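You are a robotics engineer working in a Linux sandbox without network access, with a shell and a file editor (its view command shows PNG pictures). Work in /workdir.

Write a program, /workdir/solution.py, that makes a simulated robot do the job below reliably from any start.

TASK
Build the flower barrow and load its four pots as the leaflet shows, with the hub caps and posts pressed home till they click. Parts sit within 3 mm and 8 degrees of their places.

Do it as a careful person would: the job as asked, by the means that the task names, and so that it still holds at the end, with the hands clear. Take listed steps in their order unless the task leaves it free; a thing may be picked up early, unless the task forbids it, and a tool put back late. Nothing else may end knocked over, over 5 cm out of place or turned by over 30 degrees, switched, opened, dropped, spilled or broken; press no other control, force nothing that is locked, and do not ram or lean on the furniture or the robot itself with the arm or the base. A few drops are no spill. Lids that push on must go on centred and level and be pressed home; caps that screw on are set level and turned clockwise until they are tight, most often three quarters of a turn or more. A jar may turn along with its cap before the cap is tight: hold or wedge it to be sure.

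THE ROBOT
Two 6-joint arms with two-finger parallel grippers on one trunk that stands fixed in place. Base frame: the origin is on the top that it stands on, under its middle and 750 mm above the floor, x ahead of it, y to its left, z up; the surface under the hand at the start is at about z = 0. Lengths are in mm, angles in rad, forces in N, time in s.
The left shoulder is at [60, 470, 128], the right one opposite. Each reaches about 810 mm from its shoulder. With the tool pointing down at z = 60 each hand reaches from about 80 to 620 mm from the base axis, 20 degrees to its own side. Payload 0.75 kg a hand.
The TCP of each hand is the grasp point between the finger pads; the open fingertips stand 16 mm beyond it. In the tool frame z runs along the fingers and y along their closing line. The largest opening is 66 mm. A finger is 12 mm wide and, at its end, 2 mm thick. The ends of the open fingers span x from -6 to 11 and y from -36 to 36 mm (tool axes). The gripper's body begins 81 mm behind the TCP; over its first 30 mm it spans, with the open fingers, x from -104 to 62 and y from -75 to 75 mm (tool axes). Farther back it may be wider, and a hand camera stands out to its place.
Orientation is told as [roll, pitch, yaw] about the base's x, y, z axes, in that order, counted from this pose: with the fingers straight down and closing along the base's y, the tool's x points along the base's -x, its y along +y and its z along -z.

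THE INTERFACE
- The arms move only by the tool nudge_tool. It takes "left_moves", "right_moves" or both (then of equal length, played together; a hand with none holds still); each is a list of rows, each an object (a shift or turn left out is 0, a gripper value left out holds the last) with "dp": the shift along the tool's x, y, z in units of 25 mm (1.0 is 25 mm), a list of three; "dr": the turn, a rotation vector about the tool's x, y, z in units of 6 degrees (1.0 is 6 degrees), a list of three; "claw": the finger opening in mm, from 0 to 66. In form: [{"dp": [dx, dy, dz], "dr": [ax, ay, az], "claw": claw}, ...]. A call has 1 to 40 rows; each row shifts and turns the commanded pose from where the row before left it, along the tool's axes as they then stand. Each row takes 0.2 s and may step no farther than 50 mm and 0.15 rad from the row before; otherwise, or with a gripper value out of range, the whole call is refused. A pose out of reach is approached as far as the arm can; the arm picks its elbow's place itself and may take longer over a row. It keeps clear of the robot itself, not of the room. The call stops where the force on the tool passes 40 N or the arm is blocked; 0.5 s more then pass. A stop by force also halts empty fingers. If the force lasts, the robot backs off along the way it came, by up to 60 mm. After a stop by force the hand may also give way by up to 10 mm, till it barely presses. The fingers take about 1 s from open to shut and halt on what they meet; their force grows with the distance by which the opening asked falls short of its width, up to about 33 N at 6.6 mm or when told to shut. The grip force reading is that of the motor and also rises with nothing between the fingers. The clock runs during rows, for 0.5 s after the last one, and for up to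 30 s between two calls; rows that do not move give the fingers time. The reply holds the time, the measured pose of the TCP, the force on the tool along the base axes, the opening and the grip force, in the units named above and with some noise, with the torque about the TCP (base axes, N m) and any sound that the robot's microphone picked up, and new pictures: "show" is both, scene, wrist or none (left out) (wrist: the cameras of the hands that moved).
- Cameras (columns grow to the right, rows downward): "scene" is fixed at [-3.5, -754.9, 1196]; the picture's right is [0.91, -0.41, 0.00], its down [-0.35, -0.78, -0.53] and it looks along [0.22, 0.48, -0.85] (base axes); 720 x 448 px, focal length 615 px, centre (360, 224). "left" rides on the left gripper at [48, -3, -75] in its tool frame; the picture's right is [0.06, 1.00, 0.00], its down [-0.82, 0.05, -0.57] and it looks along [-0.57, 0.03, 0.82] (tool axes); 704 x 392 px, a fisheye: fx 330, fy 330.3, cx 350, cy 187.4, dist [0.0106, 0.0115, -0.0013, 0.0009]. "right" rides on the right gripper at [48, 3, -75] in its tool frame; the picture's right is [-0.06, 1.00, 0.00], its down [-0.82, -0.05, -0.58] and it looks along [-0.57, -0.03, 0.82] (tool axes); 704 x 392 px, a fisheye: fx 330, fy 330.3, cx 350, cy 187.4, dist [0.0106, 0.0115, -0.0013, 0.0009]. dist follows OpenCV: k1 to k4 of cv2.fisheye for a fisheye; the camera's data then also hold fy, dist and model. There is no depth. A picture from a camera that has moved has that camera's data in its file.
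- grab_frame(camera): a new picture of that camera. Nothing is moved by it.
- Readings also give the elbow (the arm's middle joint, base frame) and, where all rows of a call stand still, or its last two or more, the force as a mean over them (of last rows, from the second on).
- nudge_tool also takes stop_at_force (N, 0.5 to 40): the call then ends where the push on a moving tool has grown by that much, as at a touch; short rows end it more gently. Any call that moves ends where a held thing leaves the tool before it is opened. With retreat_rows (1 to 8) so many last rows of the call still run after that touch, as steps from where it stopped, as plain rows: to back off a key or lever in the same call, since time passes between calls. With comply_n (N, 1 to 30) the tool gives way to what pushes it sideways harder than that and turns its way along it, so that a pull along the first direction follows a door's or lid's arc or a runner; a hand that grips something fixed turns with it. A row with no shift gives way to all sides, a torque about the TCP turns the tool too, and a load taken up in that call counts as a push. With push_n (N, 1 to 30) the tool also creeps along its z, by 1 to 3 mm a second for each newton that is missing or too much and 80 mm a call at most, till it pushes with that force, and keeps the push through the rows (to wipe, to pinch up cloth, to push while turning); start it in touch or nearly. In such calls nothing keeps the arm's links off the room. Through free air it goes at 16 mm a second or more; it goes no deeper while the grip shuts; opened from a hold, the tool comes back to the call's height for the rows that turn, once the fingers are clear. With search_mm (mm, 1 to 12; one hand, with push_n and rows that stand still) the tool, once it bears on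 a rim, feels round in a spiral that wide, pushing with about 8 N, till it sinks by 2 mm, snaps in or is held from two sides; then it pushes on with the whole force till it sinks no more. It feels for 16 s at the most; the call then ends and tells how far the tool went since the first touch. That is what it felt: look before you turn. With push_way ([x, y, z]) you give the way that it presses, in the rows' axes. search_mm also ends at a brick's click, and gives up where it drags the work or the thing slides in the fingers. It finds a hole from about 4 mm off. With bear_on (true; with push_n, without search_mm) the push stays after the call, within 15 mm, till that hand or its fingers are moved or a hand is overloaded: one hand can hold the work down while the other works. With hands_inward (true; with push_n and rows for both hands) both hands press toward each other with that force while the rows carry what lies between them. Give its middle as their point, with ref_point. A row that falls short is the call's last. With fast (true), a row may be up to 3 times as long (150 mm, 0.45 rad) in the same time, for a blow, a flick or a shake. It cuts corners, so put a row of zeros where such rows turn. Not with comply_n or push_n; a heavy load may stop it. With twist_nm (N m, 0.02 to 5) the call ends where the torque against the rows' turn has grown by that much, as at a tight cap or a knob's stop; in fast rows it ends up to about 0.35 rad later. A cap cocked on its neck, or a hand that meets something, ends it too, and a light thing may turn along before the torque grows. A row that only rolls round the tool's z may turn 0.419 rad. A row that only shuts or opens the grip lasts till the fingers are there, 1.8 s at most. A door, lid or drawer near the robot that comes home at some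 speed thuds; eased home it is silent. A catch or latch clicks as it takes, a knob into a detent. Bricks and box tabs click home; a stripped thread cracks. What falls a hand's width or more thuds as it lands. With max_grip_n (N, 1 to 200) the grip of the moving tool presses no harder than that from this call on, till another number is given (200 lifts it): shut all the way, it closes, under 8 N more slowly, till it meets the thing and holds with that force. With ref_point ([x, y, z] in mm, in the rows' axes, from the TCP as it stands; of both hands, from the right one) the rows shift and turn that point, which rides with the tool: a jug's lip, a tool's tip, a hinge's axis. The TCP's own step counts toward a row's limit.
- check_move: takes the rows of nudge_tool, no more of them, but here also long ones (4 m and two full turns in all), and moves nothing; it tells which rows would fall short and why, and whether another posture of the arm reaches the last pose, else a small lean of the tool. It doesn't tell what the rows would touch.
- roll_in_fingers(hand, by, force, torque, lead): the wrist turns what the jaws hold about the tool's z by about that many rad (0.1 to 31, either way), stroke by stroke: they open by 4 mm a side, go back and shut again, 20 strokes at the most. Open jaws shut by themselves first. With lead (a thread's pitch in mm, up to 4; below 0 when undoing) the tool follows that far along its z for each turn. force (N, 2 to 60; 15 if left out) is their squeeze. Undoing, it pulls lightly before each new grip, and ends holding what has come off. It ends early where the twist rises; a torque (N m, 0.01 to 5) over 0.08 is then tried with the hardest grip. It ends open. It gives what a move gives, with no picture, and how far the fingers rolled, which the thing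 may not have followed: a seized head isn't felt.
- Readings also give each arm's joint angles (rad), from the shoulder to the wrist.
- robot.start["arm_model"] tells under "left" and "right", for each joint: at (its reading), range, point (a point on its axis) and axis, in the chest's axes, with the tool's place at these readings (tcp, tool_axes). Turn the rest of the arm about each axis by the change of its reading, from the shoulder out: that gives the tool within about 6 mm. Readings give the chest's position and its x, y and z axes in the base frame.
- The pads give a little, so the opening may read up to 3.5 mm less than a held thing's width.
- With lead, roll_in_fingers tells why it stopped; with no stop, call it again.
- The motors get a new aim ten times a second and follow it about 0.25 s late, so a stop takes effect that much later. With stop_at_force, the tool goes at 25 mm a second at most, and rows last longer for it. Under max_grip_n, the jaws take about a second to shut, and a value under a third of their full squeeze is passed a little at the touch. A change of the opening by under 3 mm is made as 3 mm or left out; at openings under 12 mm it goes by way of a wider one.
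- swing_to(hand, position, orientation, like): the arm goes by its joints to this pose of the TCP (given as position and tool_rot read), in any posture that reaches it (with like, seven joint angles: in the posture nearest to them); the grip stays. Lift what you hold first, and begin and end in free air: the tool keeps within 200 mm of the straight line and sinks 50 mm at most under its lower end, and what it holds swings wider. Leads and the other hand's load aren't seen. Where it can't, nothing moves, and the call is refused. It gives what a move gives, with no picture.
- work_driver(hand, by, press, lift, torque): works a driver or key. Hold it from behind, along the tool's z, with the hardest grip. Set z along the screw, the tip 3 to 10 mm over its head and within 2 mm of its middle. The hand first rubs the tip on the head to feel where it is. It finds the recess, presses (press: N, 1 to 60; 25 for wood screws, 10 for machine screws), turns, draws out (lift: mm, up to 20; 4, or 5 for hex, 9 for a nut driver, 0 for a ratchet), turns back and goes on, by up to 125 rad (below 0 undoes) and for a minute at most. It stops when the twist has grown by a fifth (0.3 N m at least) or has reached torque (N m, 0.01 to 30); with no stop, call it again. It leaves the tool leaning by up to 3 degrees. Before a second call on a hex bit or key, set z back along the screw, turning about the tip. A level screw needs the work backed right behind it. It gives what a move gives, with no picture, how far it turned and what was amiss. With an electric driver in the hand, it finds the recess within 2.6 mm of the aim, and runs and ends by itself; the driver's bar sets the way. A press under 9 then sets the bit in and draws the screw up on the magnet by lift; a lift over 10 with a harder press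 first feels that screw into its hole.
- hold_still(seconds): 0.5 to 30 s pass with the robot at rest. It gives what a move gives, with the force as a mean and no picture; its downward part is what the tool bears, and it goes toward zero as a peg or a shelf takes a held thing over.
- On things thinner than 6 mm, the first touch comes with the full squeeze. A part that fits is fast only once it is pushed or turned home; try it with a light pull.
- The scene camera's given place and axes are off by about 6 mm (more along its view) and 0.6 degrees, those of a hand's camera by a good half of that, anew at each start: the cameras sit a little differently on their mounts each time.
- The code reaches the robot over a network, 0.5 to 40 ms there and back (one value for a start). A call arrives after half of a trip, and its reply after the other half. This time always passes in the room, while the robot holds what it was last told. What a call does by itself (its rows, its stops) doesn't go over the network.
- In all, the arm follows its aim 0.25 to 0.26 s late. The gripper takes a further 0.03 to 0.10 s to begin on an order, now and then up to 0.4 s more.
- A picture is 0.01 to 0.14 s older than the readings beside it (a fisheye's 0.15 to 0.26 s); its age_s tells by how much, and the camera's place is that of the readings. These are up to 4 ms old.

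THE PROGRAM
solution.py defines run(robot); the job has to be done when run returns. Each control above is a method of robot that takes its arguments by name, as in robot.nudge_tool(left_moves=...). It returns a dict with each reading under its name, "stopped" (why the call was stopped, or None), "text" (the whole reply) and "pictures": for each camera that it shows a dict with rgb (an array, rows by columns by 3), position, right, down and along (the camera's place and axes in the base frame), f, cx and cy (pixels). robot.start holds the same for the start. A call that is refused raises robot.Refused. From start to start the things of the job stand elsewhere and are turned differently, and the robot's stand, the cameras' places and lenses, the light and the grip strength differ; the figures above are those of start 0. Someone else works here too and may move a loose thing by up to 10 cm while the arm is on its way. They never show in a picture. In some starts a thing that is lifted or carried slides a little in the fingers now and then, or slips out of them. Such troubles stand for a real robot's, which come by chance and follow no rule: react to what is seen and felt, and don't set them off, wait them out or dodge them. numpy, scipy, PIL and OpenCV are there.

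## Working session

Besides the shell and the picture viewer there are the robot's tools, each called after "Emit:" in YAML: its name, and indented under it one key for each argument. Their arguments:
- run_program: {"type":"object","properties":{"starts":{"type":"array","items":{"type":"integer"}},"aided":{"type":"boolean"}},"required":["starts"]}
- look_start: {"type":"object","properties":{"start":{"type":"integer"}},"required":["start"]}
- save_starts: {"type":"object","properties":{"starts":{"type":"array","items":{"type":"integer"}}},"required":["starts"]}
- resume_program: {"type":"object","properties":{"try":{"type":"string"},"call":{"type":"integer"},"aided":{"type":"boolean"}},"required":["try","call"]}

Start 0 reads:
t: 0.0
left_position: [299.9, 188.9, 293.6]
left_tool_rot: [0.009, 0.007, -0.002]
left_force: [0.4, 0.0, -0.2]
left_moment: [-0.02, -0.02, -0.03]
left_grip_width: 65.9
left_finger_force: 0.1
left_joint angles: [0.864, 0.07, 0.0, 1.265, 0.0, 1.819, 0.862]
left_elbow: [111.9, 409.1, 422.9]
right_position: [342.0, -92.5, 246.1]
right_tool_rot: [-0.012, 0.009, 0.0]
right_force: [0.7, -1.0, 0.3]
right_moment: [0.02, 0.0, 0.01]
right_grip_width: 65.9
right_finger_force: 0.0
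right_joint angles: [0.929, 0.445, 0.0, 0.881, 0.0, 1.831, 0.929]
right_elbow: [169.9, -323.0, 372.9]
chest position: [0.1, -0.0, 128.1]
chest axes: [[1.0, 0.0, 0.0], [0.0, 1.0, 0.0], [0.0, 0.0, 1.0]]
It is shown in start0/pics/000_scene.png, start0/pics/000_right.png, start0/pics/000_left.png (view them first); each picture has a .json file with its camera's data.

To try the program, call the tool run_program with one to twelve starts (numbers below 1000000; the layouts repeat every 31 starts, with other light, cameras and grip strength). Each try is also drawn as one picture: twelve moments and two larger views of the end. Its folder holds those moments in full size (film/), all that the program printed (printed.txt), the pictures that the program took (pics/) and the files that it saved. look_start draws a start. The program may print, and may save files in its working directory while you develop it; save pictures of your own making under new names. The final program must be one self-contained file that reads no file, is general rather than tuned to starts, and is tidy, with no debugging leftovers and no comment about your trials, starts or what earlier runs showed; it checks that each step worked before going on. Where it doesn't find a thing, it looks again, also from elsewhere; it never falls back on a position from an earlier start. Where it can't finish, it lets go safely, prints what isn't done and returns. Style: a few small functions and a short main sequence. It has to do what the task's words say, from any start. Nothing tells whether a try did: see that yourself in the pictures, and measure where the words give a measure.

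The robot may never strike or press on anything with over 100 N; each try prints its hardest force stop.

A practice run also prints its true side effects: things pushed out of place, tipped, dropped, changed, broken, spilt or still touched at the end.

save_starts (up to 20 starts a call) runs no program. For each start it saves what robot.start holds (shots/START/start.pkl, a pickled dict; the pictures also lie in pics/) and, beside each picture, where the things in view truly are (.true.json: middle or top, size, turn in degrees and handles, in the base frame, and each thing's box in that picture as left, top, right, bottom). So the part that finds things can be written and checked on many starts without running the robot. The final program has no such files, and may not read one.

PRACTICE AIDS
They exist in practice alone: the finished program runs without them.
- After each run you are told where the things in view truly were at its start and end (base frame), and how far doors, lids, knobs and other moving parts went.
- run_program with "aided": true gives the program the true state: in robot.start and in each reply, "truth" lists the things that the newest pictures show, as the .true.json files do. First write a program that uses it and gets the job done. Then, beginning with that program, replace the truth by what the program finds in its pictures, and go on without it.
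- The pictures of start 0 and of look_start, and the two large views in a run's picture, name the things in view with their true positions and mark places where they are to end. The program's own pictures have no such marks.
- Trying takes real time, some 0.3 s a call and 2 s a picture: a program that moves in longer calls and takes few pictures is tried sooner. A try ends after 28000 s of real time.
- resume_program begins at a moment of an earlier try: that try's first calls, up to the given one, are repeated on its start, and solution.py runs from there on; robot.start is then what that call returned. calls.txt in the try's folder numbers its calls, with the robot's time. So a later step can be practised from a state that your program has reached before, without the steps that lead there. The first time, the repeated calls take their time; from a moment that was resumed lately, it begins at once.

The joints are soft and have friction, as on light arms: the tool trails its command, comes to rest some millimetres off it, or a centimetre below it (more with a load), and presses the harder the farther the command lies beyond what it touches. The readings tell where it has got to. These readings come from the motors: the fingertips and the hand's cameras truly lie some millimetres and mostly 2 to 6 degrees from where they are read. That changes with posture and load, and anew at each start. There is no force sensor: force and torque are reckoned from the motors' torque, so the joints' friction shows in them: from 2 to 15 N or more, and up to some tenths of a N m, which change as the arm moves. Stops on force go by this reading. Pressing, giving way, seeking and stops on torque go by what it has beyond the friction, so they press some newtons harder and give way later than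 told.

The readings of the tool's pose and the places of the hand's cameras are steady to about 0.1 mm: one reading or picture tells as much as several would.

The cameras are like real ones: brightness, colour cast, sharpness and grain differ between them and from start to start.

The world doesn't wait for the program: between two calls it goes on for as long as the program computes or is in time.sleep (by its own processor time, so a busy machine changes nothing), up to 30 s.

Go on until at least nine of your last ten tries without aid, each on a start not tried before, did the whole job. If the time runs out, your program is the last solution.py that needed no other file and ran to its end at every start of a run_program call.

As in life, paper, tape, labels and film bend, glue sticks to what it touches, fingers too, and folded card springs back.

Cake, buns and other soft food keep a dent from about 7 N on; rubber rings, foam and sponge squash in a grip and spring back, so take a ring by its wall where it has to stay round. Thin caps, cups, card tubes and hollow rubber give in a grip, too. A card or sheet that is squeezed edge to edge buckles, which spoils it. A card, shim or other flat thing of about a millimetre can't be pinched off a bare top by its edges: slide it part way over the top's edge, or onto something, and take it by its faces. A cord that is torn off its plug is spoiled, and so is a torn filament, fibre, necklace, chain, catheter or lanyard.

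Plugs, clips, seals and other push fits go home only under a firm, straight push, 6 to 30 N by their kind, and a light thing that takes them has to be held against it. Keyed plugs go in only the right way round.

```bash
cd /workdir; ls -laR . | head -50; cat start0/pics/*.json; nproc; free -g; python3 -c "import cv2, numpy, scipy; print(cv2.__version__, numpy.__version__, scipy.__version__)"
```

```text
.:
total 16
drwxr-xr-x  4 agent agent 4096 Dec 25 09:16 .
drwxr-xr-x 22 root  root  4096 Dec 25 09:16 ..
drwxr-xr-x  2 agent agent 4096 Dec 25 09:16 pics
drwxr-xr-x  3 agent agent 4096 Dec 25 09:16 start0

./pics:
total 8
drwxr-xr-x 2 agent agent 4096 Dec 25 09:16 .
drwxr-xr-x 4 agent agent 4096 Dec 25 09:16 ..

./start0:
total 12
drwxr-xr-x 3 agent agent 4096 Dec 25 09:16 .
drwxr-xr-x 4 agent agent 4096 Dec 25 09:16 ..
drwxr-xr-x 2 agent agent 4096 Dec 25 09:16 pics

./start0/pics:
total 1296
drwxr-xr-x 2 agent agent   4096 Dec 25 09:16 .
drwxr-xr-x 3 agent agent   4096 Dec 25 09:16 ..
-rw-r--r-- 1 agent agent    270 Jan  1  1970 000_left.json
-rw-r--r-- 1 agent agent 432063 Jan  1  1970 000_left.png
-rw-r--r-- 1 agent agent    272 Jan  1  1970 000_right.json
-rw-r--r-- 1 agent agent 341759 Jan  1  1970 000_right.png
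-rw-r--r-- 1 agent agent    195 Jan  1  1970 000_scene.json
-rw-r--r-- 1 agent agent 524870 Jan  1  1970 000_scene.png
{"position": [252.9, 185.8, 368.7], "right": [-0.058, 0.9983, 0.0091], "down": [0.8205, 0.0424, 0.5701], "along": [0.5687, 0.0404, -0.8216], "f": 330.0, "cx": 350.0, "cy": 187.4, "fy": 330.3, "dist": [0.0106, 0.0115, -0.0013, 0.0009], "model": "fisheye", "age_s": 0.177}{"position": [295.3, -88.4, 321.8], "right": [0.0599, 0.9981, -0.0129], "down": [0.8211, -0.042, 0.5692], "along": [0.5675, -0.0448, -0.8221], "f": 330.0, "cx": 350.0, "cy": 187.4, "fy": 330.3, "dist": [0.0106, 0.0115, -0.0013, 0.0009], "model": "fisheye", "age_s": 0.186}{"position": [-3.5, -754.9, 1196.0], "right": [0.9114, -0.4115, 0.0], "down": [-0.3501, -0.7754, -0.5255], "along": [0.2163, 0.4789, -0.8508], "f": 615.4, "cx": 360.0, "cy": 224.0, "age_s": 0.05}2
               total        used        free      shared  buff/cache   available
Mem:               3           0           3           0           0           3
Swap:              0           0           0
4.12.0 2.3.5 1.16.1
```

View /workdir/start0/pics/000_scene.png

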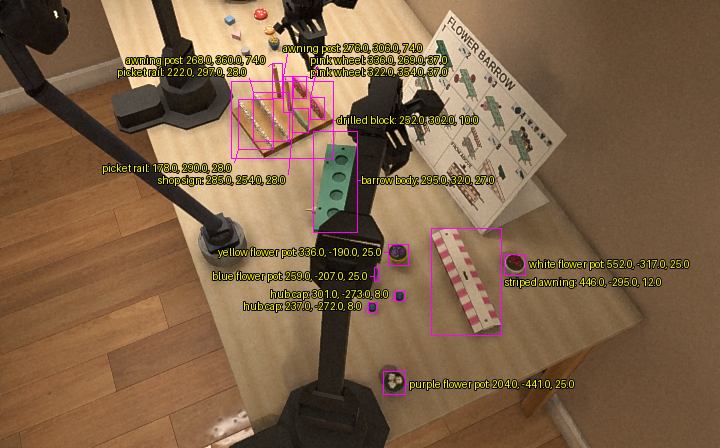

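View /workdir/start0/pics/000_right.png

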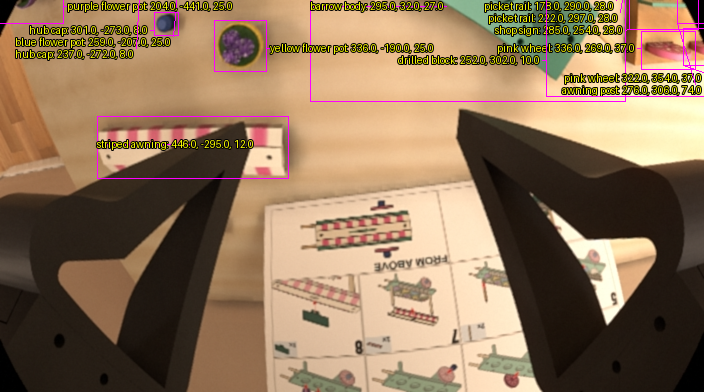

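View /workdir/start0/pics/000_left.png

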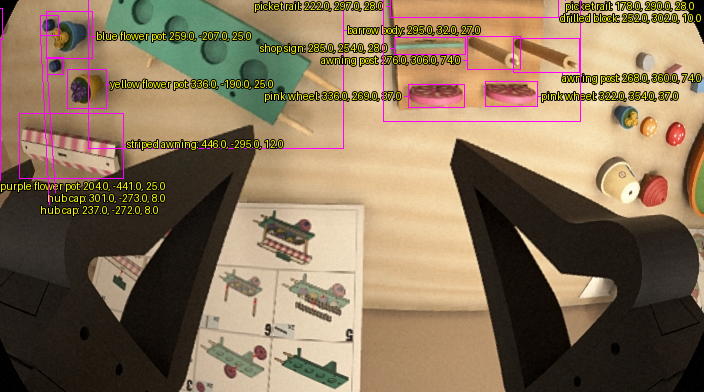

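Emit:
save_starts:
  starts: [0,1,2,3,4,5,6,7,8,9,10,11,12,13,14,15,16,17,18,19]

```text
shots/0: start.pkl, pics/000_scene.true.json, pics/000_right.true.json, pics/000_left.true.json
shots/1: start.pkl, pics/000_scene.true.json, pics/000_right.true.json, pics/000_left.true.json
shots/2: start.pkl, pics/000_scene.true.json, pics/000_right.true.json, pics/000_left.true.json
shots/3: start.pkl, pics/000_scene.true.json, pics/000_right.true.json, pics/000_left.true.json
shots/4: start.pkl, pics/000_scene.true.json, pics/000_right.true.json, pics/000_left.true.json
shots/5: start.pkl, pics/000_scene.true.json, pics/000_right.true.json, pics/000_left.true.json
shots/6: start.pkl, pics/000_scene.true.json, pics/000_right.true.json, pics/000_left.true.json
shots/7: start.pkl, pics/000_scene.true.json, pics/000_right.true.json, pics/000_left.true.json
shots/8: start.pkl, pics/000_scene.true.json, pics/000_right.true.json, pics/000_left.true.json
shots/9: start.pkl, pics/000_scene.true.json, pics/000_right.true.json, pics/000_left.true.json
shots/10: start.pkl, pics/000_scene.true.json, pics/000_right.true.json, pics/000_left.true.json
shots/11: start.pkl, pics/000_scene.true.json, pics/000_right.true.json, pics/000_left.true.json
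shots/12: start.pkl, pics/000_scene.true.json, pics/000_right.true.json, pics/000_left.true.json
shots/13: start.pkl, pics/000_scene.true.json, pics/000_right.true.json, pics/000_left.true.json
shots/14: start.pkl, pics/000_scene.true.json, pics/000_right.true.json, pics/000_left.true.json
shots/15: start.pkl, pics/000_scene.true.json, pics/000_right.true.json, pics/000_left.true.json
shots/16: start.pkl, pics/000_scene.true.json, pics/000_right.true.json, pics/000_left.true.json
shots/17: start.pkl, pics/000_scene.true.json, pics/000_right.true.json, pics/000_left.true.json
shots/18: start.pkl, pics/000_scene.true.json, pics/000_right.true.json, pics/000_left.true.json
shots/19: start.pkl, pics/000_scene.true.json, pics/000_right.true.json, pics/000_left.true.json
```

```bash
cd /workdir; ls -la shots/0 shots/0/pics; cat shots/0/pics/000_scene.true.json; python3 -c "
import pickle
d=pickle.load(open('shots/0/start.pkl','rb'))
for k,v in d.items():
    if k!='pictures': print(k, v)
print({k:list(v.keys()) for k,v in d['pictures'].items()})
"
```

```text
shots/0:
total 2580
drwxr-xr-x  3 agent agent    4096 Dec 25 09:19 .
drwxr-xr-x 22 agent agent    4096 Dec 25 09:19 ..
drwxr-xr-x  2 agent agent    4096 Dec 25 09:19 pics
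-rw-r--r--  1 agent agent 2628297 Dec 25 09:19 start.pkl

shots/0/pics:
total 1304
drwxr-xr-x 2 agent agent   4096 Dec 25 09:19 .
drwxr-xr-x 3 agent agent   4096 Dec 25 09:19 ..
-rw-r--r-- 1 agent agent    270 Jan  1  1970 000_left.json
-rw-r--r-- 1 agent agent 430377 Jan  1  1970 000_left.png
-rw-r--r-- 1 agent agent   2651 Jan  1  1970 000_left.true.json
-rw-r--r-- 1 agent agent    272 Jan  1  1970 000_right.json
-rw-r--r-- 1 agent agent 334198 Jan  1  1970 000_right.png
-rw-r--r-- 1 agent agent   2639 Jan  1  1970 000_right.true.json
-rw-r--r-- 1 agent agent    195 Jan  1  1970 000_scene.json
-rw-r--r-- 1 agent agent 529861 Jan  1  1970 000_scene.png
-rw-r--r-- 1 agent agent   2701 Jan  1  1970 000_scene.true.json
{"time_s": 0.0, "things": [{"name": "barrow body", "centre": [295.0, 32.0, 27.0], "size": [282.0, 80.0, 54.0], "yaw": 60.0, "tilt": 0, "foot_top_z": [0.0, 54.0], "box": [313, 131, 357, 232]}, {"name": "pink wheel", "centre": [322.0, 354.0, 37.0], "size": [58.0, 58.0, 8.0], "yaw": -81.0, "tilt": 90, "foot_top_z": [5.0, 69.0], "box": [293, 76, 306, 98]}, {"name": "picket rail", "centre": [178.0, 290.0, 28.0], "size": [170.0, 6.0, 32.0], "yaw": -81.0, "tilt": 0, "foot_top_z": [12.0, 45.0], "box": [238, 99, 273, 149]}, {"name": "pink wheel", "centre": [336.0, 269.0, 37.0], "size": [58.0, 58.0, 8.0], "yaw": -81.0, "tilt": 90, "foot_top_z": [5.0, 69.0], "box": [310, 97, 324, 119]}, {"name": "picket rail", "centre": [222.0, 297.0, 28.0], "size": [170.0, 6.0, 32.0], "yaw": -81.0, "tilt": 0, "foot_top_z": [12.0, 45.0], "box": [253, 92, 289, 141]}, {"name": "white flower pot", "centre": [552.0, -317.0, 25.0], "size": [43.0, 43.0, 50.0], "yaw": -94.0, "tilt": 0, "foot_top_z": [0.0, 50.0], "box": [504, 254, 525, 275]}, {"name": "blue flower pot", "centre": [259.0, -207.0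, 25.0], "size": [43.0, 43.0, 50.0], "yaw": -89.0, "tilt": 0, "foot_top_z": [0.0, 50.0], "box": [374, 267, 379, 281]}, {"name": "yellow flower pot", "centre": [336.0, -190.0, 25.0], "size": [43.0, 43.0, 50.0], "yaw": 88.0, "tilt": 0, "foot_top_z": [0.0, 50.0], "box": [388, 244, 408, 265]}, {"name": "purple flower pot", "centre": [204.0, -441.0, 25.0], "size": [43.0, 43.0, 50.0], "yaw": -74.0, "tilt": 0, "foot_top_z": [0.0, 50.0], "box": [383, 371, 405, 394]}, {"name": "striped awning", "centre": [446.0, -295.0, 12.0], "size": [244.0, 59.0, 23.0], "yaw": -97.0, "tilt": 0, "foot_top_z": [0.0, 23.0], "box": [431, 228, 501, 335]}, {"name": "shop sign", "centre": [285.0, 254.0, 28.0], "size": [70.0, 4.0, 33.0], "yaw": -81.0, "tilt": 0, "foot_top_z": [11.0, 44.0], "box": [292, 108, 308, 132]}, {"name": "hub cap", "centre": [301.0, -273.0, 8.0], "size": [18.0, 18.0, 16.0], "yaw": -86.0, "tilt": 0, "foot_top_z": [0.0, 16.0], "box": [395, 291, 404, 301]}, {"name": "awning post", "centre": [268.0, 360.0, 74.0], "size": [12.0, 12.0, 124.0], "yaw": -81.0, "tilt": 0, "foot_top_z": [12.0, 136.0], "box": [272, 63, 282, 98]}, {"name": "hub cap", "centre": [237.0, -272.0, 8.0], "size": [18.0, 18.0, 16.0], "yaw": 31.0, "tilt": 0, "foot_top_z": [0.0, 16.0], "box": [368, 302, 376, 312]}, {"name": "awning post", "centre": [276.0, 306.0, 74.0], "size": [12.0, 12.0, 124.0], "yaw": -81.0, "tilt": 0, "foot_top_z": [12.0, 136.0], "box": [283, 76, 292, 112]}, {"name": "drilled block", "centre": [252.0, 302.0, 10.0], "size": [170.0, 200.0, 20.0], "yaw": -81.0, "tilt": 0, "foot_top_z": [0.0, 20.0], "box": [231, 81, 333, 158]}]}stopped None
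text t: 0.0
left_position: [299.9, 188.9, 293.6]
left_tool_rot: [0.009, 0.007, -0.002]
left_force: [0.4, 0.0, -0.2]
left_moment: [-0.02, -0.02, -0.03]
left_grip_width: 65.9
left_finger_force: 0.1
left_joint angles: [0.864, 0.07, 0.0, 1.265, 0.0, 1.819, 0.862]
left_elbow: [111.9, 409.1, 422.9]
right_position: [342.0, -92.5, 246.1]
right_tool_rot: [-0.012, 0.009, 0.0]
right_force: [0.7, -1.0, 0.3]
right_moment: [0.02, 0.0, 0.01]
right_grip_width: 65.9
right_finger_force: 0.0
right_joint angles: [0.929, 0.445, 0.0, 0.881, 0.0, 1.831, 0.929]
right_elbow: [169.9, -323.0, 372.9]
chest position: [0.1, -0.0, 128.1]
chest axes: [[1.0, 0.0, 0.0], [0.0, 1.0, 0.0], [0.0, 0.0, 1.0]]
t 0.0
left_position [299.9, 188.9, 293.6]
left_tool_rot [0.009, 0.007, -0.002]
left_force [0.4, 0.0, -0.2]
left_moment [-0.02, -0.02, -0.03]
left_grip_width 65.9
left_finger_force 0.1
left_joint angles [0.864, 0.07, 0.0, 1.265, 0.0, 1.819, 0.862]
left_elbow [111.9, 409.1, 422.9]
right_position [342.0, -92.5, 246.1]
right_tool_rot [-0.012, 0.009, 0.0]
right_force [0.7, -1.0, 0.3]
right_moment [0.02, 0.0, 0.01]
right_grip_width 65.9
right_finger_force 0.0
right_joint angles [0.929, 0.445, 0.0, 0.881, 0.0, 1.831, 0.929]
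right_elbow [169.9, -323.0, 372.9]
chest position [0.1, -0.0, 128.1]
chest axes [[1.0, 0.0, 0.0], [0.0, 1.0, 0.0], [0.0, 0.0, 1.0]]
arm_model {'left': {'at': [0.86411, 0.06981, 0.0, 1.26501, 0.00035, 1.81846, 0.86202], 'range': [[-3.05433, 3.05433], [-1.81514, 1.22173], [0.0, 0.0], [0.03491, 3.10669], [-3.05433, 3.05433], [-1.8326, 2.19911], [-3.05433, 3.05433]], 'point': [[60.0, 470.0, -48.0], [60.0, 470.0, 0.0], [60.0, 470.0, 0.0], [112.1, 408.9, 295.2], [238.4, 261.0, 341.9], [301.5, 187.1, 365.3], [300.7, 188.0, 260.6]], 'axis': [[0.0, 0.0, -1.0], [0.7606, 0.6493, 0.0], [0.0, 0.0, 0.0], [0.7606, 0.6493, 0.0], [-0.6313, 0.7395, -0.2338], [0.7606, 0.6492, -0.0004], [0.0079, -0.0087, 0.9999]], 'slides': [False, False, False, False, False, False, False], 'tcp': [300.0, 188.8, 165.6], 'tool_axes': [[-1.0, 0.0015, 0.0071], [0.0015, 1.0, 0.0087], [-0.0071, 0.0087, -0.9999]]}, 'right': {'at': [0.92921, 0.44558, 0.0, 0.88104, 0.00017, 1.83015, 0.92852], 'range': [[-3.05433, 3.05433], [-1.81514, 1.22173], [0.0, 0.0], [0.03491, 3.10669], [-3.05433, 3.05433], [-1.8326, 2.19911], [-3.05433, 3.05433]], 'point': [[60.0, -470.0, -48.0], [60.0, -470.0, 0.0], [60.0, -470.0, 0.0], [169.6, -323.4, 245.1], [285.7, -167.9, 293.4], [343.8, -90.1, 317.6], [342.8, -91.4, 212.8]], 'axis': [[0.0, 0.0, 1.0], [-0.8011, 0.5985, 0.0], [0.0, 0.0, 0.0], [-0.8011, 0.5985, 0.0], [0.5808, 0.7774, 0.2416], [-0.8011, 0.5985, 0.0001], [-0.0093, -0.0122, -0.9999]], 'slides': [False, False, False, False, False, False, False], 'tcp': [342.0, -92.6, 117.8], 'tool_axes': [[-1.0, 0.0001, 0.0085], [0.0, 0.9999, -0.0122], [-0.0085, -0.0122, -0.9999]]}}
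{'scene': ['position', 'right', 'down', 'along', 'f', 'cx', 'cy', 'age_s', 'rgb'], 'right': ['position', 'right', 'down', 'along', 'f', 'cx', 'cy', 'fy', 'dist', 'model', 'age_s', 'rgb'], 'left': ['position', 'right', 'down', 'along', 'f', 'cx', 'cy', 'fy', 'dist', 'model', 'age_s', 'rgb']}
```

Emit:
save_starts:
  starts: [20,21,22,23,24,25,26,27,28,29,30,31,32,33]

```text
shots/20: start.pkl, pics/000_scene.true.json, pics/000_right.true.json, pics/000_left.true.json
shots/21: start.pkl, pics/000_scene.true.json, pics/000_right.true.json, pics/000_left.true.json
shots/22: start.pkl, pics/000_scene.true.json, pics/000_right.true.json, pics/000_left.true.json
shots/23: start.pkl, pics/000_scene.true.json, pics/000_right.true.json, pics/000_left.true.json
shots/24: start.pkl, pics/000_scene.true.json, pics/000_right.true.json, pics/000_left.true.json
shots/25: start.pkl, pics/000_scene.true.json, pics/000_right.true.json, pics/000_left.true.json
shots/26: start.pkl, pics/000_scene.true.json, pics/000_right.true.json, pics/000_left.true.json
shots/27: start.pkl, pics/000_scene.true.json, pics/000_right.true.json, pics/000_left.true.json
shots/28: start.pkl, pics/000_scene.true.json, pics/000_right.true.json, pics/000_left.true.json
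shots/29: start.pkl, pics/000_scene.true.json, pics/000_right.true.json, pics/000_left.true.json
shots/30: start.pkl, pics/000_scene.true.json, pics/000_right.true.json, pics/000_left.true.json
shots/31: start.pkl, pics/000_scene.true.json, pics/000_right.true.json, pics/000_left.true.json
shots/32: start.pkl, pics/000_scene.true.json, pics/000_right.true.json, pics/000_left.true.json
shots/33: start.pkl, pics/000_scene.true.json, pics/000_right.true.json, pics/000_left.true.json
```

```bash
cd /workdir; mkdir -p v; cat > mont.py <<'E'
import pickle, numpy as np, cv2, json
ims=[]
for s in range(34):
    d=pickle.load(open(f'shots/{s}/start.pkl','rb'))
    im=d['pictures']['scene']['rgb'][:,:,::-1].copy()
    cv2.putText(im,str(s),(10,30),0,1,(255,255,255),2)
    ims.append(im)
    p=d['pictures']['scene']
    print(s,p['position'],p['along'],p['f'],d['left_position'],d['right_position'],d['arm_model']['left']['point'][0],d['arm_model']['right']['point'][0],d['chest position'])
for k in range(0,30,6):
    cv2.imwrite(f'v/m{k}.png',np.vstack([np.hstack(ims[k+2*i:k+2*i+2]) for i in range(3)]))
E
python3 mont.py
```

```text
0 [  -3.5 -754.9 1196. ] [ 0.2163  0.4789 -0.8508] 615.4 [299.9, 188.9, 293.6] [342.0, -92.5, 246.1] [60.0, 470.0, -48.0] [60.0, -470.0, -48.0] [0.1, -0.0, 128.1]
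1 [-77.9 352.5 939.5] [ 0.3187 -0.4469 -0.8359] 572.8 [334.1, 118.3, 246.6] [310.7, -170.1, 247.8] [60.0, 470.0, -48.0] [60.0, -470.0, -48.0] [-0.1, 0.0, 128.2]
2 [-321.2  421.3  791.3] [ 0.5446 -0.4946 -0.6773] 560.5 [337.7, 107.3, 246.4] [351.5, -226.9, 247.6] [60.0, 470.0, -48.0] [60.0, -470.0, -48.0] [0.2, 0.0, 128.0]
3 [ -95.2 -136.1 1020.4] [ 0.35    0.1475 -0.9251] 553.0 [281.9, 215.2, 305.9] [288.4, -34.4, 245.9] [60.0, 470.0, -48.0] [60.0, -470.0, -48.0] [0.1, -0.1, 127.8]
4 [-425.8  879.2 1322.3] [ 0.4223 -0.5767 -0.6993] 615.4 [351.4, 47.9, 245.2] [412.0, -406.3, 247.7] [60.0, 470.0, -48.0] [60.0, -470.0, -48.0] [-0.1, 0.1, 127.9]
5 [-114.   223.5  884. ] [ 0.3917 -0.4252 -0.8159] 615.4 [289.7, 17.2, 245.1] [297.9, -329.7, 335.4] [60.0, 470.0, -48.0] [60.0, -470.0, -48.0] [-0.1, 0.0, 128.0]
6 [ 95.  739.  449.9] [ 0.3451 -0.8291 -0.44  ] 615.4 [335.6, 113.8, 246.0] [334.1, -117.8, 244.9] [60.0, 470.0, -48.0] [60.0, -470.0, -48.0] [0.1, -0.0, 128.0]
7 [-204.6  529.6  660.8] [ 0.4946 -0.6314 -0.5972] 529.6 [349.2, 64.4, 245.7] [283.3, -212.9, 314.6] [60.0, 470.0, -48.0] [60.0, -470.0, -48.0] [0.1, -0.1, 128.0]
8 [-148.4  343.7  915.8] [ 0.3663 -0.4118 -0.8344] 615.4 [314.1, 165.1, 291.7] [272.8, -97.7, 291.0] [60.0, 470.0, -48.0] [60.0, -470.0, -48.0] [0.1, 0.0, 128.0]
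9 [-292.3  489.   644.8] [ 0.6014 -0.5938 -0.5345] 615.4 [327.6, 136.0, 247.1] [316.3, -160.0, 247.0] [60.0, 470.0, -48.0] [60.0, -470.0, -48.0] [-0.1, -0.1, 127.9]
10 [ 80.8 850.1 401.5] [ 0.2101 -0.9196 -0.3321] 615.4 [336.7, 111.2, 246.6] [309.3, -172.6, 276.4] [60.0, 470.0, -48.0] [60.0, -470.0, -48.0] [-0.0, -0.0, 128.0]
11 [-251.2 -689.7  784.6] [ 0.4636  0.624  -0.629 ] 615.4 [353.0, 224.6, 247.9] [341.4, -94.7, 246.1] [60.0, 470.0, -48.0] [60.0, -470.0, -48.0] [-0.0, -0.1, 128.0]
12 [-180.7 -473.5  916.6] [ 0.4583  0.3847 -0.8012] 615.4 [285.0, 210.7, 295.3] [349.8, -58.5, 245.0] [60.0, 470.0, -48.0] [60.0, -470.0, -48.0] [0.0, -0.0, 128.0]
13 [-156.9  680.4 1160.5] [ 0.3341 -0.5178 -0.7876] 602.1 [316.8, 159.3, 248.0] [345.9, -76.6, 245.6] [60.0, 470.0, -48.0] [60.0, -470.0, -48.0] [0.1, 0.1, 128.1]
14 [-161.1 1198.4  602.9] [ 0.2521 -0.8932 -0.3723] 615.4 [322.0, 147.9, 245.8] [328.8, -131.1, 246.6] [60.0, 470.0, -48.0] [60.0, -470.0, -48.0] [0.3, 0.0, 127.9]
15 [-126.   404.2  838.1] [ 0.3993 -0.5124 -0.7603] 498.4 [283.9, 61.1, 284.5] [347.6, -232.6, 247.8] [60.0, 470.0, -48.0] [60.0, -470.0, -48.0] [-0.0, 0.0, 127.9]
16 [-207.4 -530.7 1212.9] [ 0.3723  0.3463 -0.8611] 615.4 [335.8, 249.8, 248.5] [334.6, -115.9, 246.6] [60.0, 470.0, -48.0] [60.0, -470.0, -48.0] [-0.1, 0.2, 128.1]
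17 [-478.3 -793.6  838.8] [ 0.6136  0.5739 -0.5423] 615.4 [335.6, 114.6, 247.1] [329.9, -129.6, 246.8] [60.0, 470.0, -48.0] [60.0, -470.0, -48.0] [-0.1, -0.1, 127.8]
18 [-129.7 -872.9 1103.4] [ 0.2691  0.588  -0.7628] 615.4 [336.1, 113.7, 246.3] [269.2, -107.7, 290.4] [60.0, 470.0, -48.0] [60.0, -470.0, -48.0] [-0.1, -0.0, 128.0]
19 [  13.2 -267.  1056.5] [ 0.2671  0.1784 -0.947 ] 547.3 [326.1, 139.0, 247.0] [337.3, -108.5, 246.7] [60.0, 470.0, -48.0] [60.0, -470.0, -48.0] [0.1, 0.2, 128.0]
20 [-380.2  407.6  913.5] [ 0.4892 -0.5006 -0.7142] 565.6 [282.7, 214.1, 295.3] [396.9, -469.9, 291.3] [60.0, 470.0, -48.0] [60.0, -470.0, -48.0] [0.0, -0.1, 128.0]
21 [-407.5 -706.9 1552.8] [ 0.4125  0.3765 -0.8295] 615.4 [322.4, 147.3, 247.7] [319.9, -152.0, 247.3] [60.0, 470.0, -48.0] [60.0, -470.0, -48.0] [-0.2, -0.0, 128.1]
22 [-443.2 -673.4 1045.6] [ 0.5498  0.4735 -0.6881] 615.4 [348.0, 232.9, 247.6] [340.5, -97.7, 246.2] [60.0, 470.0, -48.0] [60.0, -470.0, -48.0] [0.1, 0.0, 128.0]
23 [ -35.6  -49.8 1108. ] [ 2.495e-01  3.000e-04 -9.684e-01] 615.4 [335.7, 250.2, 247.8] [289.2, -22.2, 246.1] [60.0, 470.0, -48.0] [60.0, -470.0, -48.0] [0.2, 0.1, 128.1]
24 [-308.3  608.6  634.6] [ 0.4926 -0.6767 -0.5472] 602.9 [270.4, 105.6, 294.5] [303.4, -183.0, 248.2] [60.0, 470.0, -48.0] [60.0, -470.0, -48.0] [0.0, 0.0, 128.1]
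25 [-228.9 -608.4 1219.8] [ 0.3905  0.3957 -0.8312] 615.4 [322.0, 148.4, 246.9] [333.6, -118.5, 247.1] [60.0, 470.0, -48.0] [60.0, -470.0, -48.0] [0.2, 0.0, 128.1]
26 [ -555.2 -1131.3  1208.5] [ 0.4678  0.6174 -0.6325] 615.4 [336.4, 111.3, 246.5] [308.2, -174.8, 246.8] [60.0, 470.0, -48.0] [60.0, -470.0, -48.0] [-0.1, 0.1, 128.0]
27 [-229.7 -589.   862.3] [ 0.4919  0.4694 -0.7333] 615.4 [325.7, 139.9, 247.3] [336.2, -111.5, 247.0] [60.0, 470.0, -48.0] [60.0, -470.0, -48.0] [-0.0, 0.1, 128.0]
28 [ -70.8 -771.  1122.6] [ 0.2722  0.5627 -0.7806] 615.4 [320.6, 151.2, 271.6] [333.1, -120.4, 246.2] [60.0, 470.0, -48.0] [60.0, -470.0, -48.0] [0.1, -0.1, 127.9]
29 [-149.9 -796.5 1223.4] [ 0.3089  0.4898 -0.8153] 615.4 [322.2, 148.1, 289.2] [272.9, -98.9, 288.2] [60.0, 470.0, -48.0] [60.0, -470.0, -48.0] [0.0, -0.1, 127.9]
30 [-436.1 -938.4 1502.6] [ 0.3739  0.4808 -0.7931] 615.4 [312.0, 167.6, 246.9] [319.2, -153.5, 247.8] [60.0, 470.0, -48.0] [60.0, -470.0, -48.0] [-0.0, -0.1, 128.0]
31 [-328.9 -952.1 1441.7] [ 0.3534  0.505  -0.7875] 615.4 [313.3, 165.5, 247.6] [329.3, -130.9, 246.8] [60.0, 470.0, -48.0] [60.0, -470.0, -48.0] [0.0, -0.1, 128.0]
32 [-270.  -558.9  771.6] [ 0.5777  0.4485 -0.682 ] 530.7 [325.7, 139.6, 247.2] [347.0, -233.3, 248.1] [60.0, 470.0, -48.0] [60.0, -470.0, -48.0] [-0.0, -0.0, 127.8]
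33 [-366.4  502.4  661.8] [ 0.5914 -0.5811 -0.5591] 591.0 [331.5, 125.8, 245.7] [301.7, -186.2, 290.2] [60.0, 470.0, -48.0] [60.0, -470.0, -48.0] [-0.1, 0.0, 127.8]
```

View /workdir/v/m0.png

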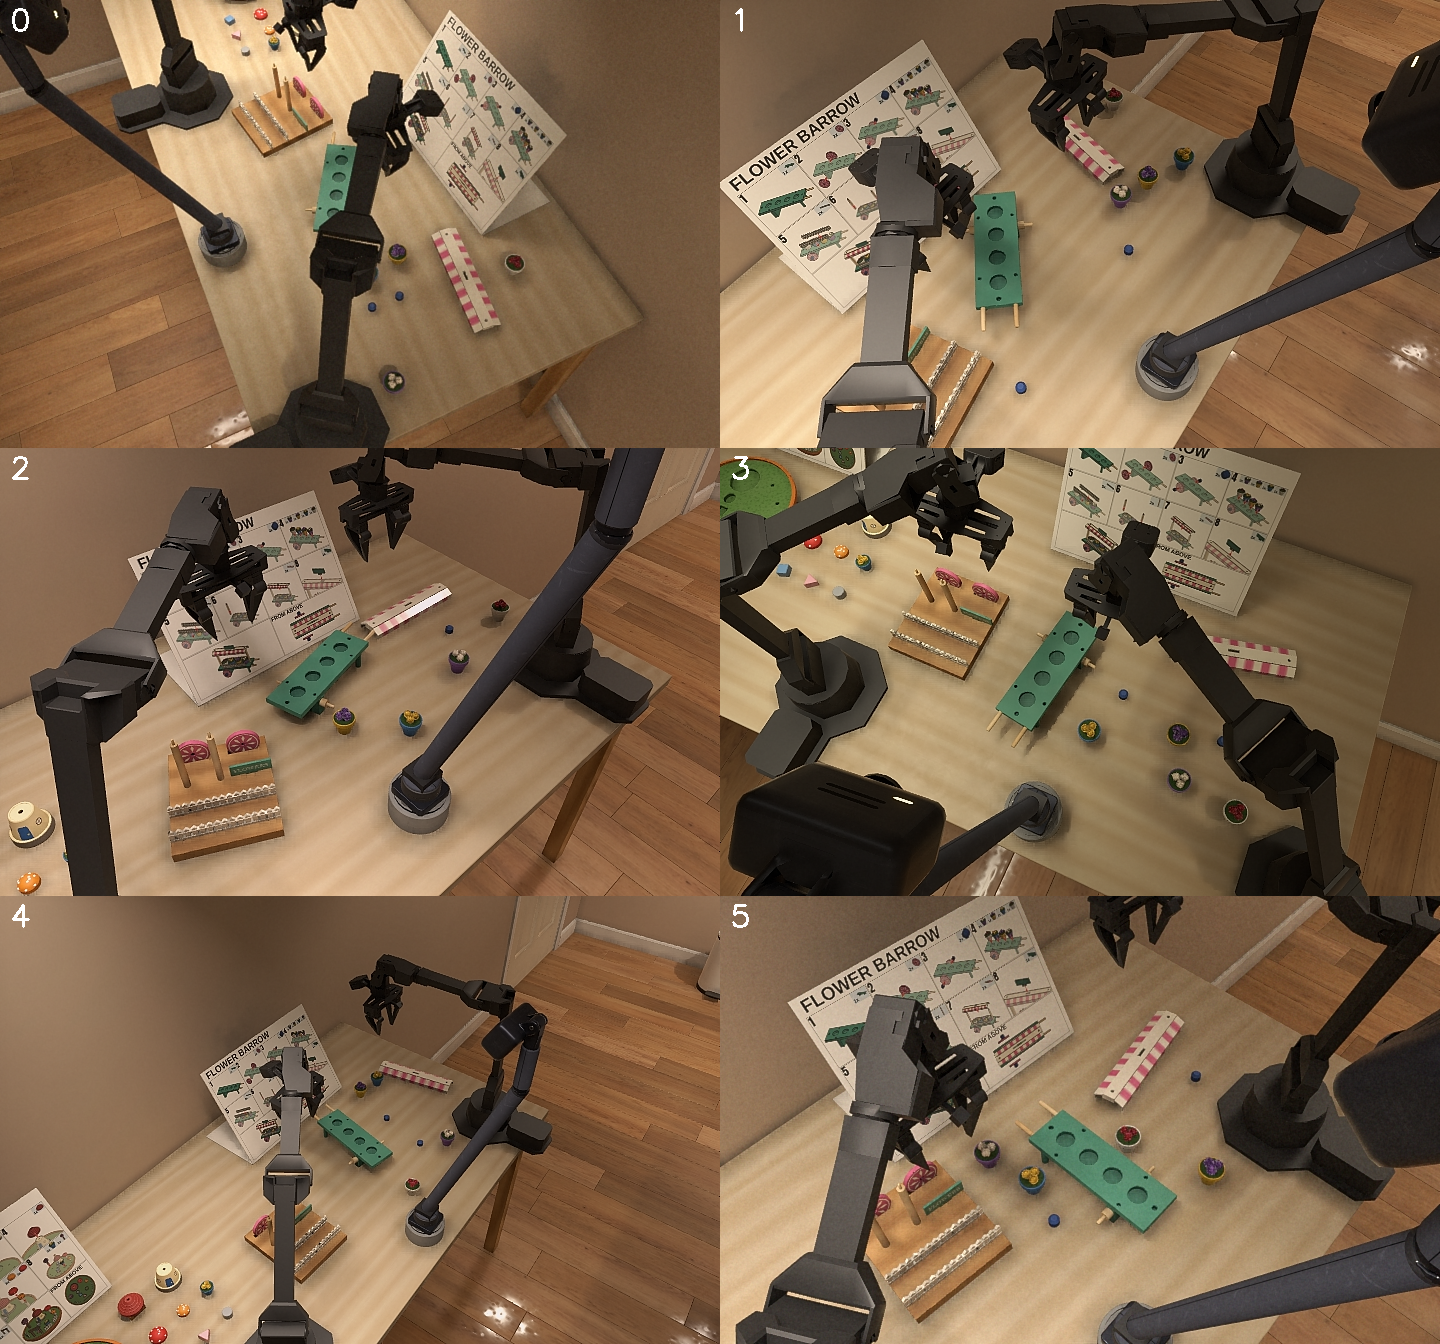

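```bash
cd /workdir; cat > tab.py <<'E'
import json
for s in range(34):
    T={}
    seen=set()
    for c in ['scene','left','right']:
        for t in json.load(open(f'shots/{s}/pics/000_{c}.true.json'))['things']:
            k=(t['name'],tuple(t['centre']))
            if k in seen: continue
            seen.add(k)
            T.setdefault(t['name'],[]).append(t)
    def f(n): return ' '.join('(%d,%d,%d°)'%(t['centre'][0],t['centre'][1],t['yaw']) for t in T.get(n,[]))
    def g(n): return ' '.join('(%d,%d)'%(t['centre'][0],t['centre'][1]) for t in T.get(n,[]))
    print(s,'body',f('barrow body'),'blk',f('drilled block'),'awn',f('striped awning'),'caps',g('hub cap'),'pots',*[g(c+' flower pot') for c in ['white','blue','yellow','purple']], [n for n in T if n not in ['barrow body','drilled block','striped awning','hub cap','pink wheel','picket rail','shop sign','awning post'] and 'flower pot' not in n], [n for n in T if 'flower pot' in n and n.split()[0] not in ['white','blue','yellow','purple']])
E
python3 tab.py
```

```text
0 body (295,32,60°) blk (252,302,-81°) awn (446,-295,-97°) caps (301,-273) (237,-272) pots (552,-317) (259,-207) (336,-190) (204,-441) [] []
1 body (353,11,132°) blk (323,262,-78°) awn (418,-325,-15°) caps (178,164) (178,-162) pots (416,-464) (201,-404) (235,-318) (254,-247) [] []
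2 body (334,-77,-73°) blk (230,229,-116°) awn (395,-370,-90°) caps (280,-388) (110,-362) pots (237,-509) (126,-108) (210,-19) (182,-305) [] []
3 body (229,86,171°) blk (277,322,-90°) awn (437,-228,102°) caps (259,-266) (272,-61) pots (139,-323) (172,-32) (230,-185) (152,-215) [] []
4 body (343,-136,-12°) blk (252,217,-94°) awn (349,-511,-170°) caps (174,-260) (315,-291) pots (95,-90) (435,-411) (446,-334) (112,-310) [] []
5 body (229,-165,0°) blk (337,86,-95°) awn (327,-416,-79°) caps (213,-64) (225,-449) pots (220,-248) (281,-85) (82,-291) (370,-70) [] []
6 body (345,-51,-90°) blk (386,232,-93°) awn (335,-295,1°) caps (277,-5) (208,-123) pots (262,-452) (442,-197) (450,-401) (130,-319) [] []
7 body (267,-83,-97°) blk  awn (500,-339,-94°) caps (360,-464) (252,-255) pots (161,-171) (184,-318) (303,-378) (219,-474) ['flower barrow leaflet'] []
8 body (292,15,-7°) blk (308,234,-94°) awn (390,-398,147°) caps (199,-413) (310,-71) pots (286,-218) (119,-122) (221,-304) (19,-233) [] []
9 body (250,-26,2°) blk (320,170,-55°) awn (397,-255,-77°) caps (326,-415) (227,-525) pots (365,-516) (188,-122) (111,-191) (203,-312) [] []
10 body (267,16,-15°) blk (272,244,-125°) awn (481,-284,-84°) caps (296,-169) (311,-102) pots (236,-330) (204,-254) (100,-276) (376,-322) [] []
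11 body (324,-11,93°) blk (300,332,-127°) awn (442,-370,-102°) caps (416,14) (305,-196) pots (317,-359) (121,166) (204,-324) (146,-70) [] []
12 body (182,114,6°) blk  awn (414,-408,-30°) caps (155,-147) (99,-174) pots (97,-21) (330,-24) (200,-318) (300,-118) ['flower barrow leaflet'] []
13 body (230,37,-105°) blk (301,322,-97°) awn (506,-337,24°) caps (185,-330) (198,-413) pots (52,-228) (412,-90) (96,-148) (334,-298) [] []
14 body (295,-1,-90°) blk (327,307,-109°) awn (398,-277,-97°) caps (252,-178) (194,-186) pots (383,-104) (51,-299) (165,-66) (242,-372) [] []
15 body (357,-79,-174°) blk (218,156,-107°) awn (545,-273,174°) caps (177,-117) (313,-162) pots (276,-286) (111,-60) (246,-187) (376,-442) [] []
16 body (291,66,-157°) blk (308,335,-84°) awn (516,-310,159°) caps (169,-190) (182,-120) pots (-11,-164) (373,-192) (143,-248) (258,-139) [] []
17 body (331,-43,80°) blk  awn (424,-400,-2°) caps (424,-147) (103,-199) pots (63,-84) (410,-263) (281,-235) (177,-41) ['flower barrow leaflet'] []
18 body (405,-33,91°) blk (234,255,-110°) awn (436,-339,-88°) caps (149,-225) (196,-160) pots (537,-325) (143,16) (212,-441) (257,-185) [] []
19 body (293,2,169°) blk (274,214,-94°) awn (198,-110,179°) caps (389,-280) (307,-507) pots (90,-291) (331,-314) (473,-201) (198,-365) [] []
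20 body (260,88,159°) blk (243,314,-64°) awn (395,-168,-90°) caps (484,-199) (236,-448) pots (174,-81) (-8,-349) (224,-311) (317,-125) [] []
21 body (248,4,32°) blk (249,270,-94°) awn (503,-363,176°) caps (189,-384) (40,-152) pots (423,-168) (238,-230) (316,-337) (318,-194) [] []
22 body (338,73,-5°) blk (253,280,-56°) awn (391,-375,-116°) caps (281,-419) (216,-105) pots (412,-43) (289,-23) (399,-135) (169,-44) [] []
23 body (174,124,177°) blk (249,297,-76°) awn (418,-394,-114°) caps (160,-246) (97,-325) pots (263,-326) (218,-19) (202,-93) (356,16) [] []
24 body (124,-59,95°) blk (216,224,-121°) awn (348,-286,-92°) caps (441,-362) (221,-176) pots (16,-133) (333,-83) (179,-294) (183,-380) [] []
25 body (263,62,1°) blk (298,229,-101°) awn (551,-319,83°) caps (390,-137) (347,-300) pots (454,-344) (291,-147) (254,-388) (109,-283) [] []
26 body (310,-79,13°) blk (322,201,-99°) awn (456,-375,175°) caps (369,-233) (127,-236) pots (272,-267) (140,74) (77,-62) (233,-364) [] []
27 body (276,9,81°) blk  awn (340,-371,-100°) caps (152,-247) (146,-37) pots (71,-113) (186,-192) (340,-193) (404,35) ['flower barrow leaflet'] []
28 body (270,45,-18°) blk (355,270,-114°) awn (447,-204,-89°) caps (534,-315) (349,-406) pots (425,-386) (363,-311) (73,-143) (250,-141) [] []
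29 body (271,56,-14°) blk (315,281,-71°) awn (438,-425,100°) caps (375,-128) (326,-66) pots (266,-273) (405,-249) (292,-348) (149,-325) [] []
30 body (248,19,-28°) blk (307,284,-93°) awn (395,-293,-88°) caps (312,-149) (221,-302) pots (253,-237) (37,-325) (221,-121) (319,-216) [] []
31 body (295,32,60°) blk (252,302,-81°) awn (446,-295,-97°) caps (301,-273) (237,-272) pots (552,-317) (259,-207) (336,-190) (204,-441) [] []
32 body (353,11,132°) blk (323,262,-78°) awn (418,-325,-15°) caps (178,164) (178,-162) pots (416,-464) (201,-404) (235,-318) (254,-247) [] []
33 body (334,-77,-73°) blk (230,229,-116°) awn (395,-370,-90°) caps (280,-388) (110,-362) pots (237,-509) (126,-108) (210,-19) (182,-305) [] []
```

Emit:
look_start:
  start: 2

```text
t: 0.0
left_position: [337.7, 107.3, 246.4]
left_tool_rot: [0.009, 0.009, -0.002]
left_force: [-0.1, 0.3, 0.1]
left_moment: [-0.02, -0.01, 0.0]
left_grip_width: 65.9
left_finger_force: 0.1
left_joint angles: [0.916, 0.377, 0.0, 0.99, 0.002, 1.787, 0.915]
left_elbow: [161.1, 338.2, 385.1]
right_position: [351.5, -226.9, 247.6]
right_tool_rot: [-0.009, 0.009, 0.002]
right_force: [0.3, -1.7, 0.5]
right_moment: [-0.01, -0.01, -0.01]
right_grip_width: 65.9
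right_finger_force: 0.0
right_joint angles: [0.695, 0.079, 0.0, 1.41, 0.0, 1.667, 0.693]
right_elbow: [124.1, -417.1, 421.8]
chest position: [0.2, 0.0, 128.0]
chest axes: [[1.0, 0.0, 0.0], [0.0, 1.0, 0.0], [0.0, 0.0, 1.0]]
pictures: runs/003_start2/pics/000_scene.png, runs/003_start2/pics/000_right.png, runs/003_start2/pics/000_left.png
```

View /workdir/runs/003_start2/pics/000_scene.png

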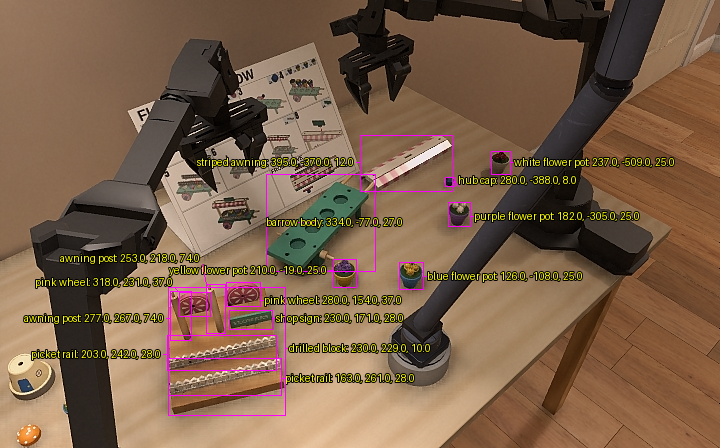

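```bash
cd /workdir; grep -l leaflet shots/*/pics/*.true.json | head -40; python3 - <<'E'
import json,glob
for s in range(31):
  for c in ['scene','left','right']:
    for t in json.load(open(f'shots/{s}/pics/000_{c}.true.json'))['things']:
        if 'leaflet' in t['name']: print(s,c,t)
E
```

```text
shots/12/pics/000_left.true.json
shots/12/pics/000_right.true.json
shots/12/pics/000_scene.true.json
shots/17/pics/000_left.true.json
shots/17/pics/000_right.true.json
shots/17/pics/000_scene.true.json
shots/27/pics/000_left.true.json
shots/27/pics/000_right.true.json
shots/27/pics/000_scene.true.json
shots/7/pics/000_left.true.json
shots/7/pics/000_right.true.json
shots/7/pics/000_scene.true.json
7 scene {'name': 'flower barrow leaflet', 'centre': [492.0, 41.0, 133.0], 'size': [420.0, 193.0, 265.0], 'yaw': -87.0, 'tilt': 0, 'foot_top_z': [0.0, 265.0], 'box': [73, 77, 332, 319]}
7 left {'name': 'flower barrow leaflet', 'centre': [492.0, 41.0, 133.0], 'size': [420.0, 193.0, 265.0], 'yaw': -87.0, 'tilt': 0, 'foot_top_z': [0.0, 265.0], 'box': [83, 97, 560, 415]}
7 right {'name': 'flower barrow leaflet', 'centre': [492.0, 41.0, 133.0], 'size': [420.0, 193.0, 265.0], 'yaw': -87.0, 'tilt': 0, 'foot_top_z': [0.0, 265.0], 'box': [372, 118, 642, 387]}
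12 scene {'name': 'flower barrow leaflet', 'centre': [551.0, 22.0, 133.0], 'size': [420.0, 193.0, 265.0], 'yaw': -90.0, 'tilt': 0, 'foot_top_z': [0.0, 265.0], 'box': [293, 0, 531, 220]}
12 left {'name': 'flower barrow leaflet', 'centre': [551.0, 22.0, 133.0], 'size': [420.0, 193.0, 265.0], 'yaw': -90.0, 'tilt': 0, 'foot_top_z': [0.0, 265.0], 'box': [50, 136, 366, 400]}
12 right {'name': 'flower barrow leaflet', 'centre': [551.0, 22.0, 133.0], 'size': [420.0, 193.0, 265.0], 'yaw': -90.0, 'tilt': 0, 'foot_top_z': [0.0, 265.0], 'box': [193, 135, 614, 445]}
17 scene {'name': 'flower barrow leaflet', 'centre': [560.0, 95.0, 133.0], 'size': [420.0, 193.0, 265.0], 'yaw': -92.0, 'tilt': 0, 'foot_top_z': [0.0, 265.0], 'box': [304, 94, 473, 261]}
17 left {'name': 'flower barrow leaflet', 'centre': [560.0, 95.0, 133.0], 'size': [420.0, 193.0, 265.0], 'yaw': -92.0, 'tilt': 0, 'foot_top_z': [0.0, 265.0], 'box': [110, 152, 558, 425]}
17 right {'name': 'flower barrow leaflet', 'centre': [560.0, 95.0, 133.0], 'size': [420.0, 193.0, 265.0], 'yaw': -92.0, 'tilt': 0, 'foot_top_z': [0.0, 265.0], 'box': [367, 154, 659, 456]}
27 scene {'name': 'flower barrow leaflet', 'centre': [571.0, -14.0, 133.0], 'size': [420.0, 193.0, 265.0], 'yaw': -90.0, 'tilt': 0, 'foot_top_z': [0.0, 265.0], 'box': [324, 4, 556, 216]}
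27 left {'name': 'flower barrow leaflet', 'centre': [571.0, -14.0, 133.0], 'size': [420.0, 193.0, 265.0], 'yaw': -90.0, 'tilt': 0, 'foot_top_z': [0.0, 265.0], 'box': [62, 165, 392, 463]}
27 right {'name': 'flower barrow leaflet', 'centre': [571.0, -14.0, 133.0], 'size': [420.0, 193.0, 265.0], 'yaw': -90.0, 'tilt': 0, 'foot_top_z': [0.0, 265.0], 'box': [221, 162, 639, 454]}
```

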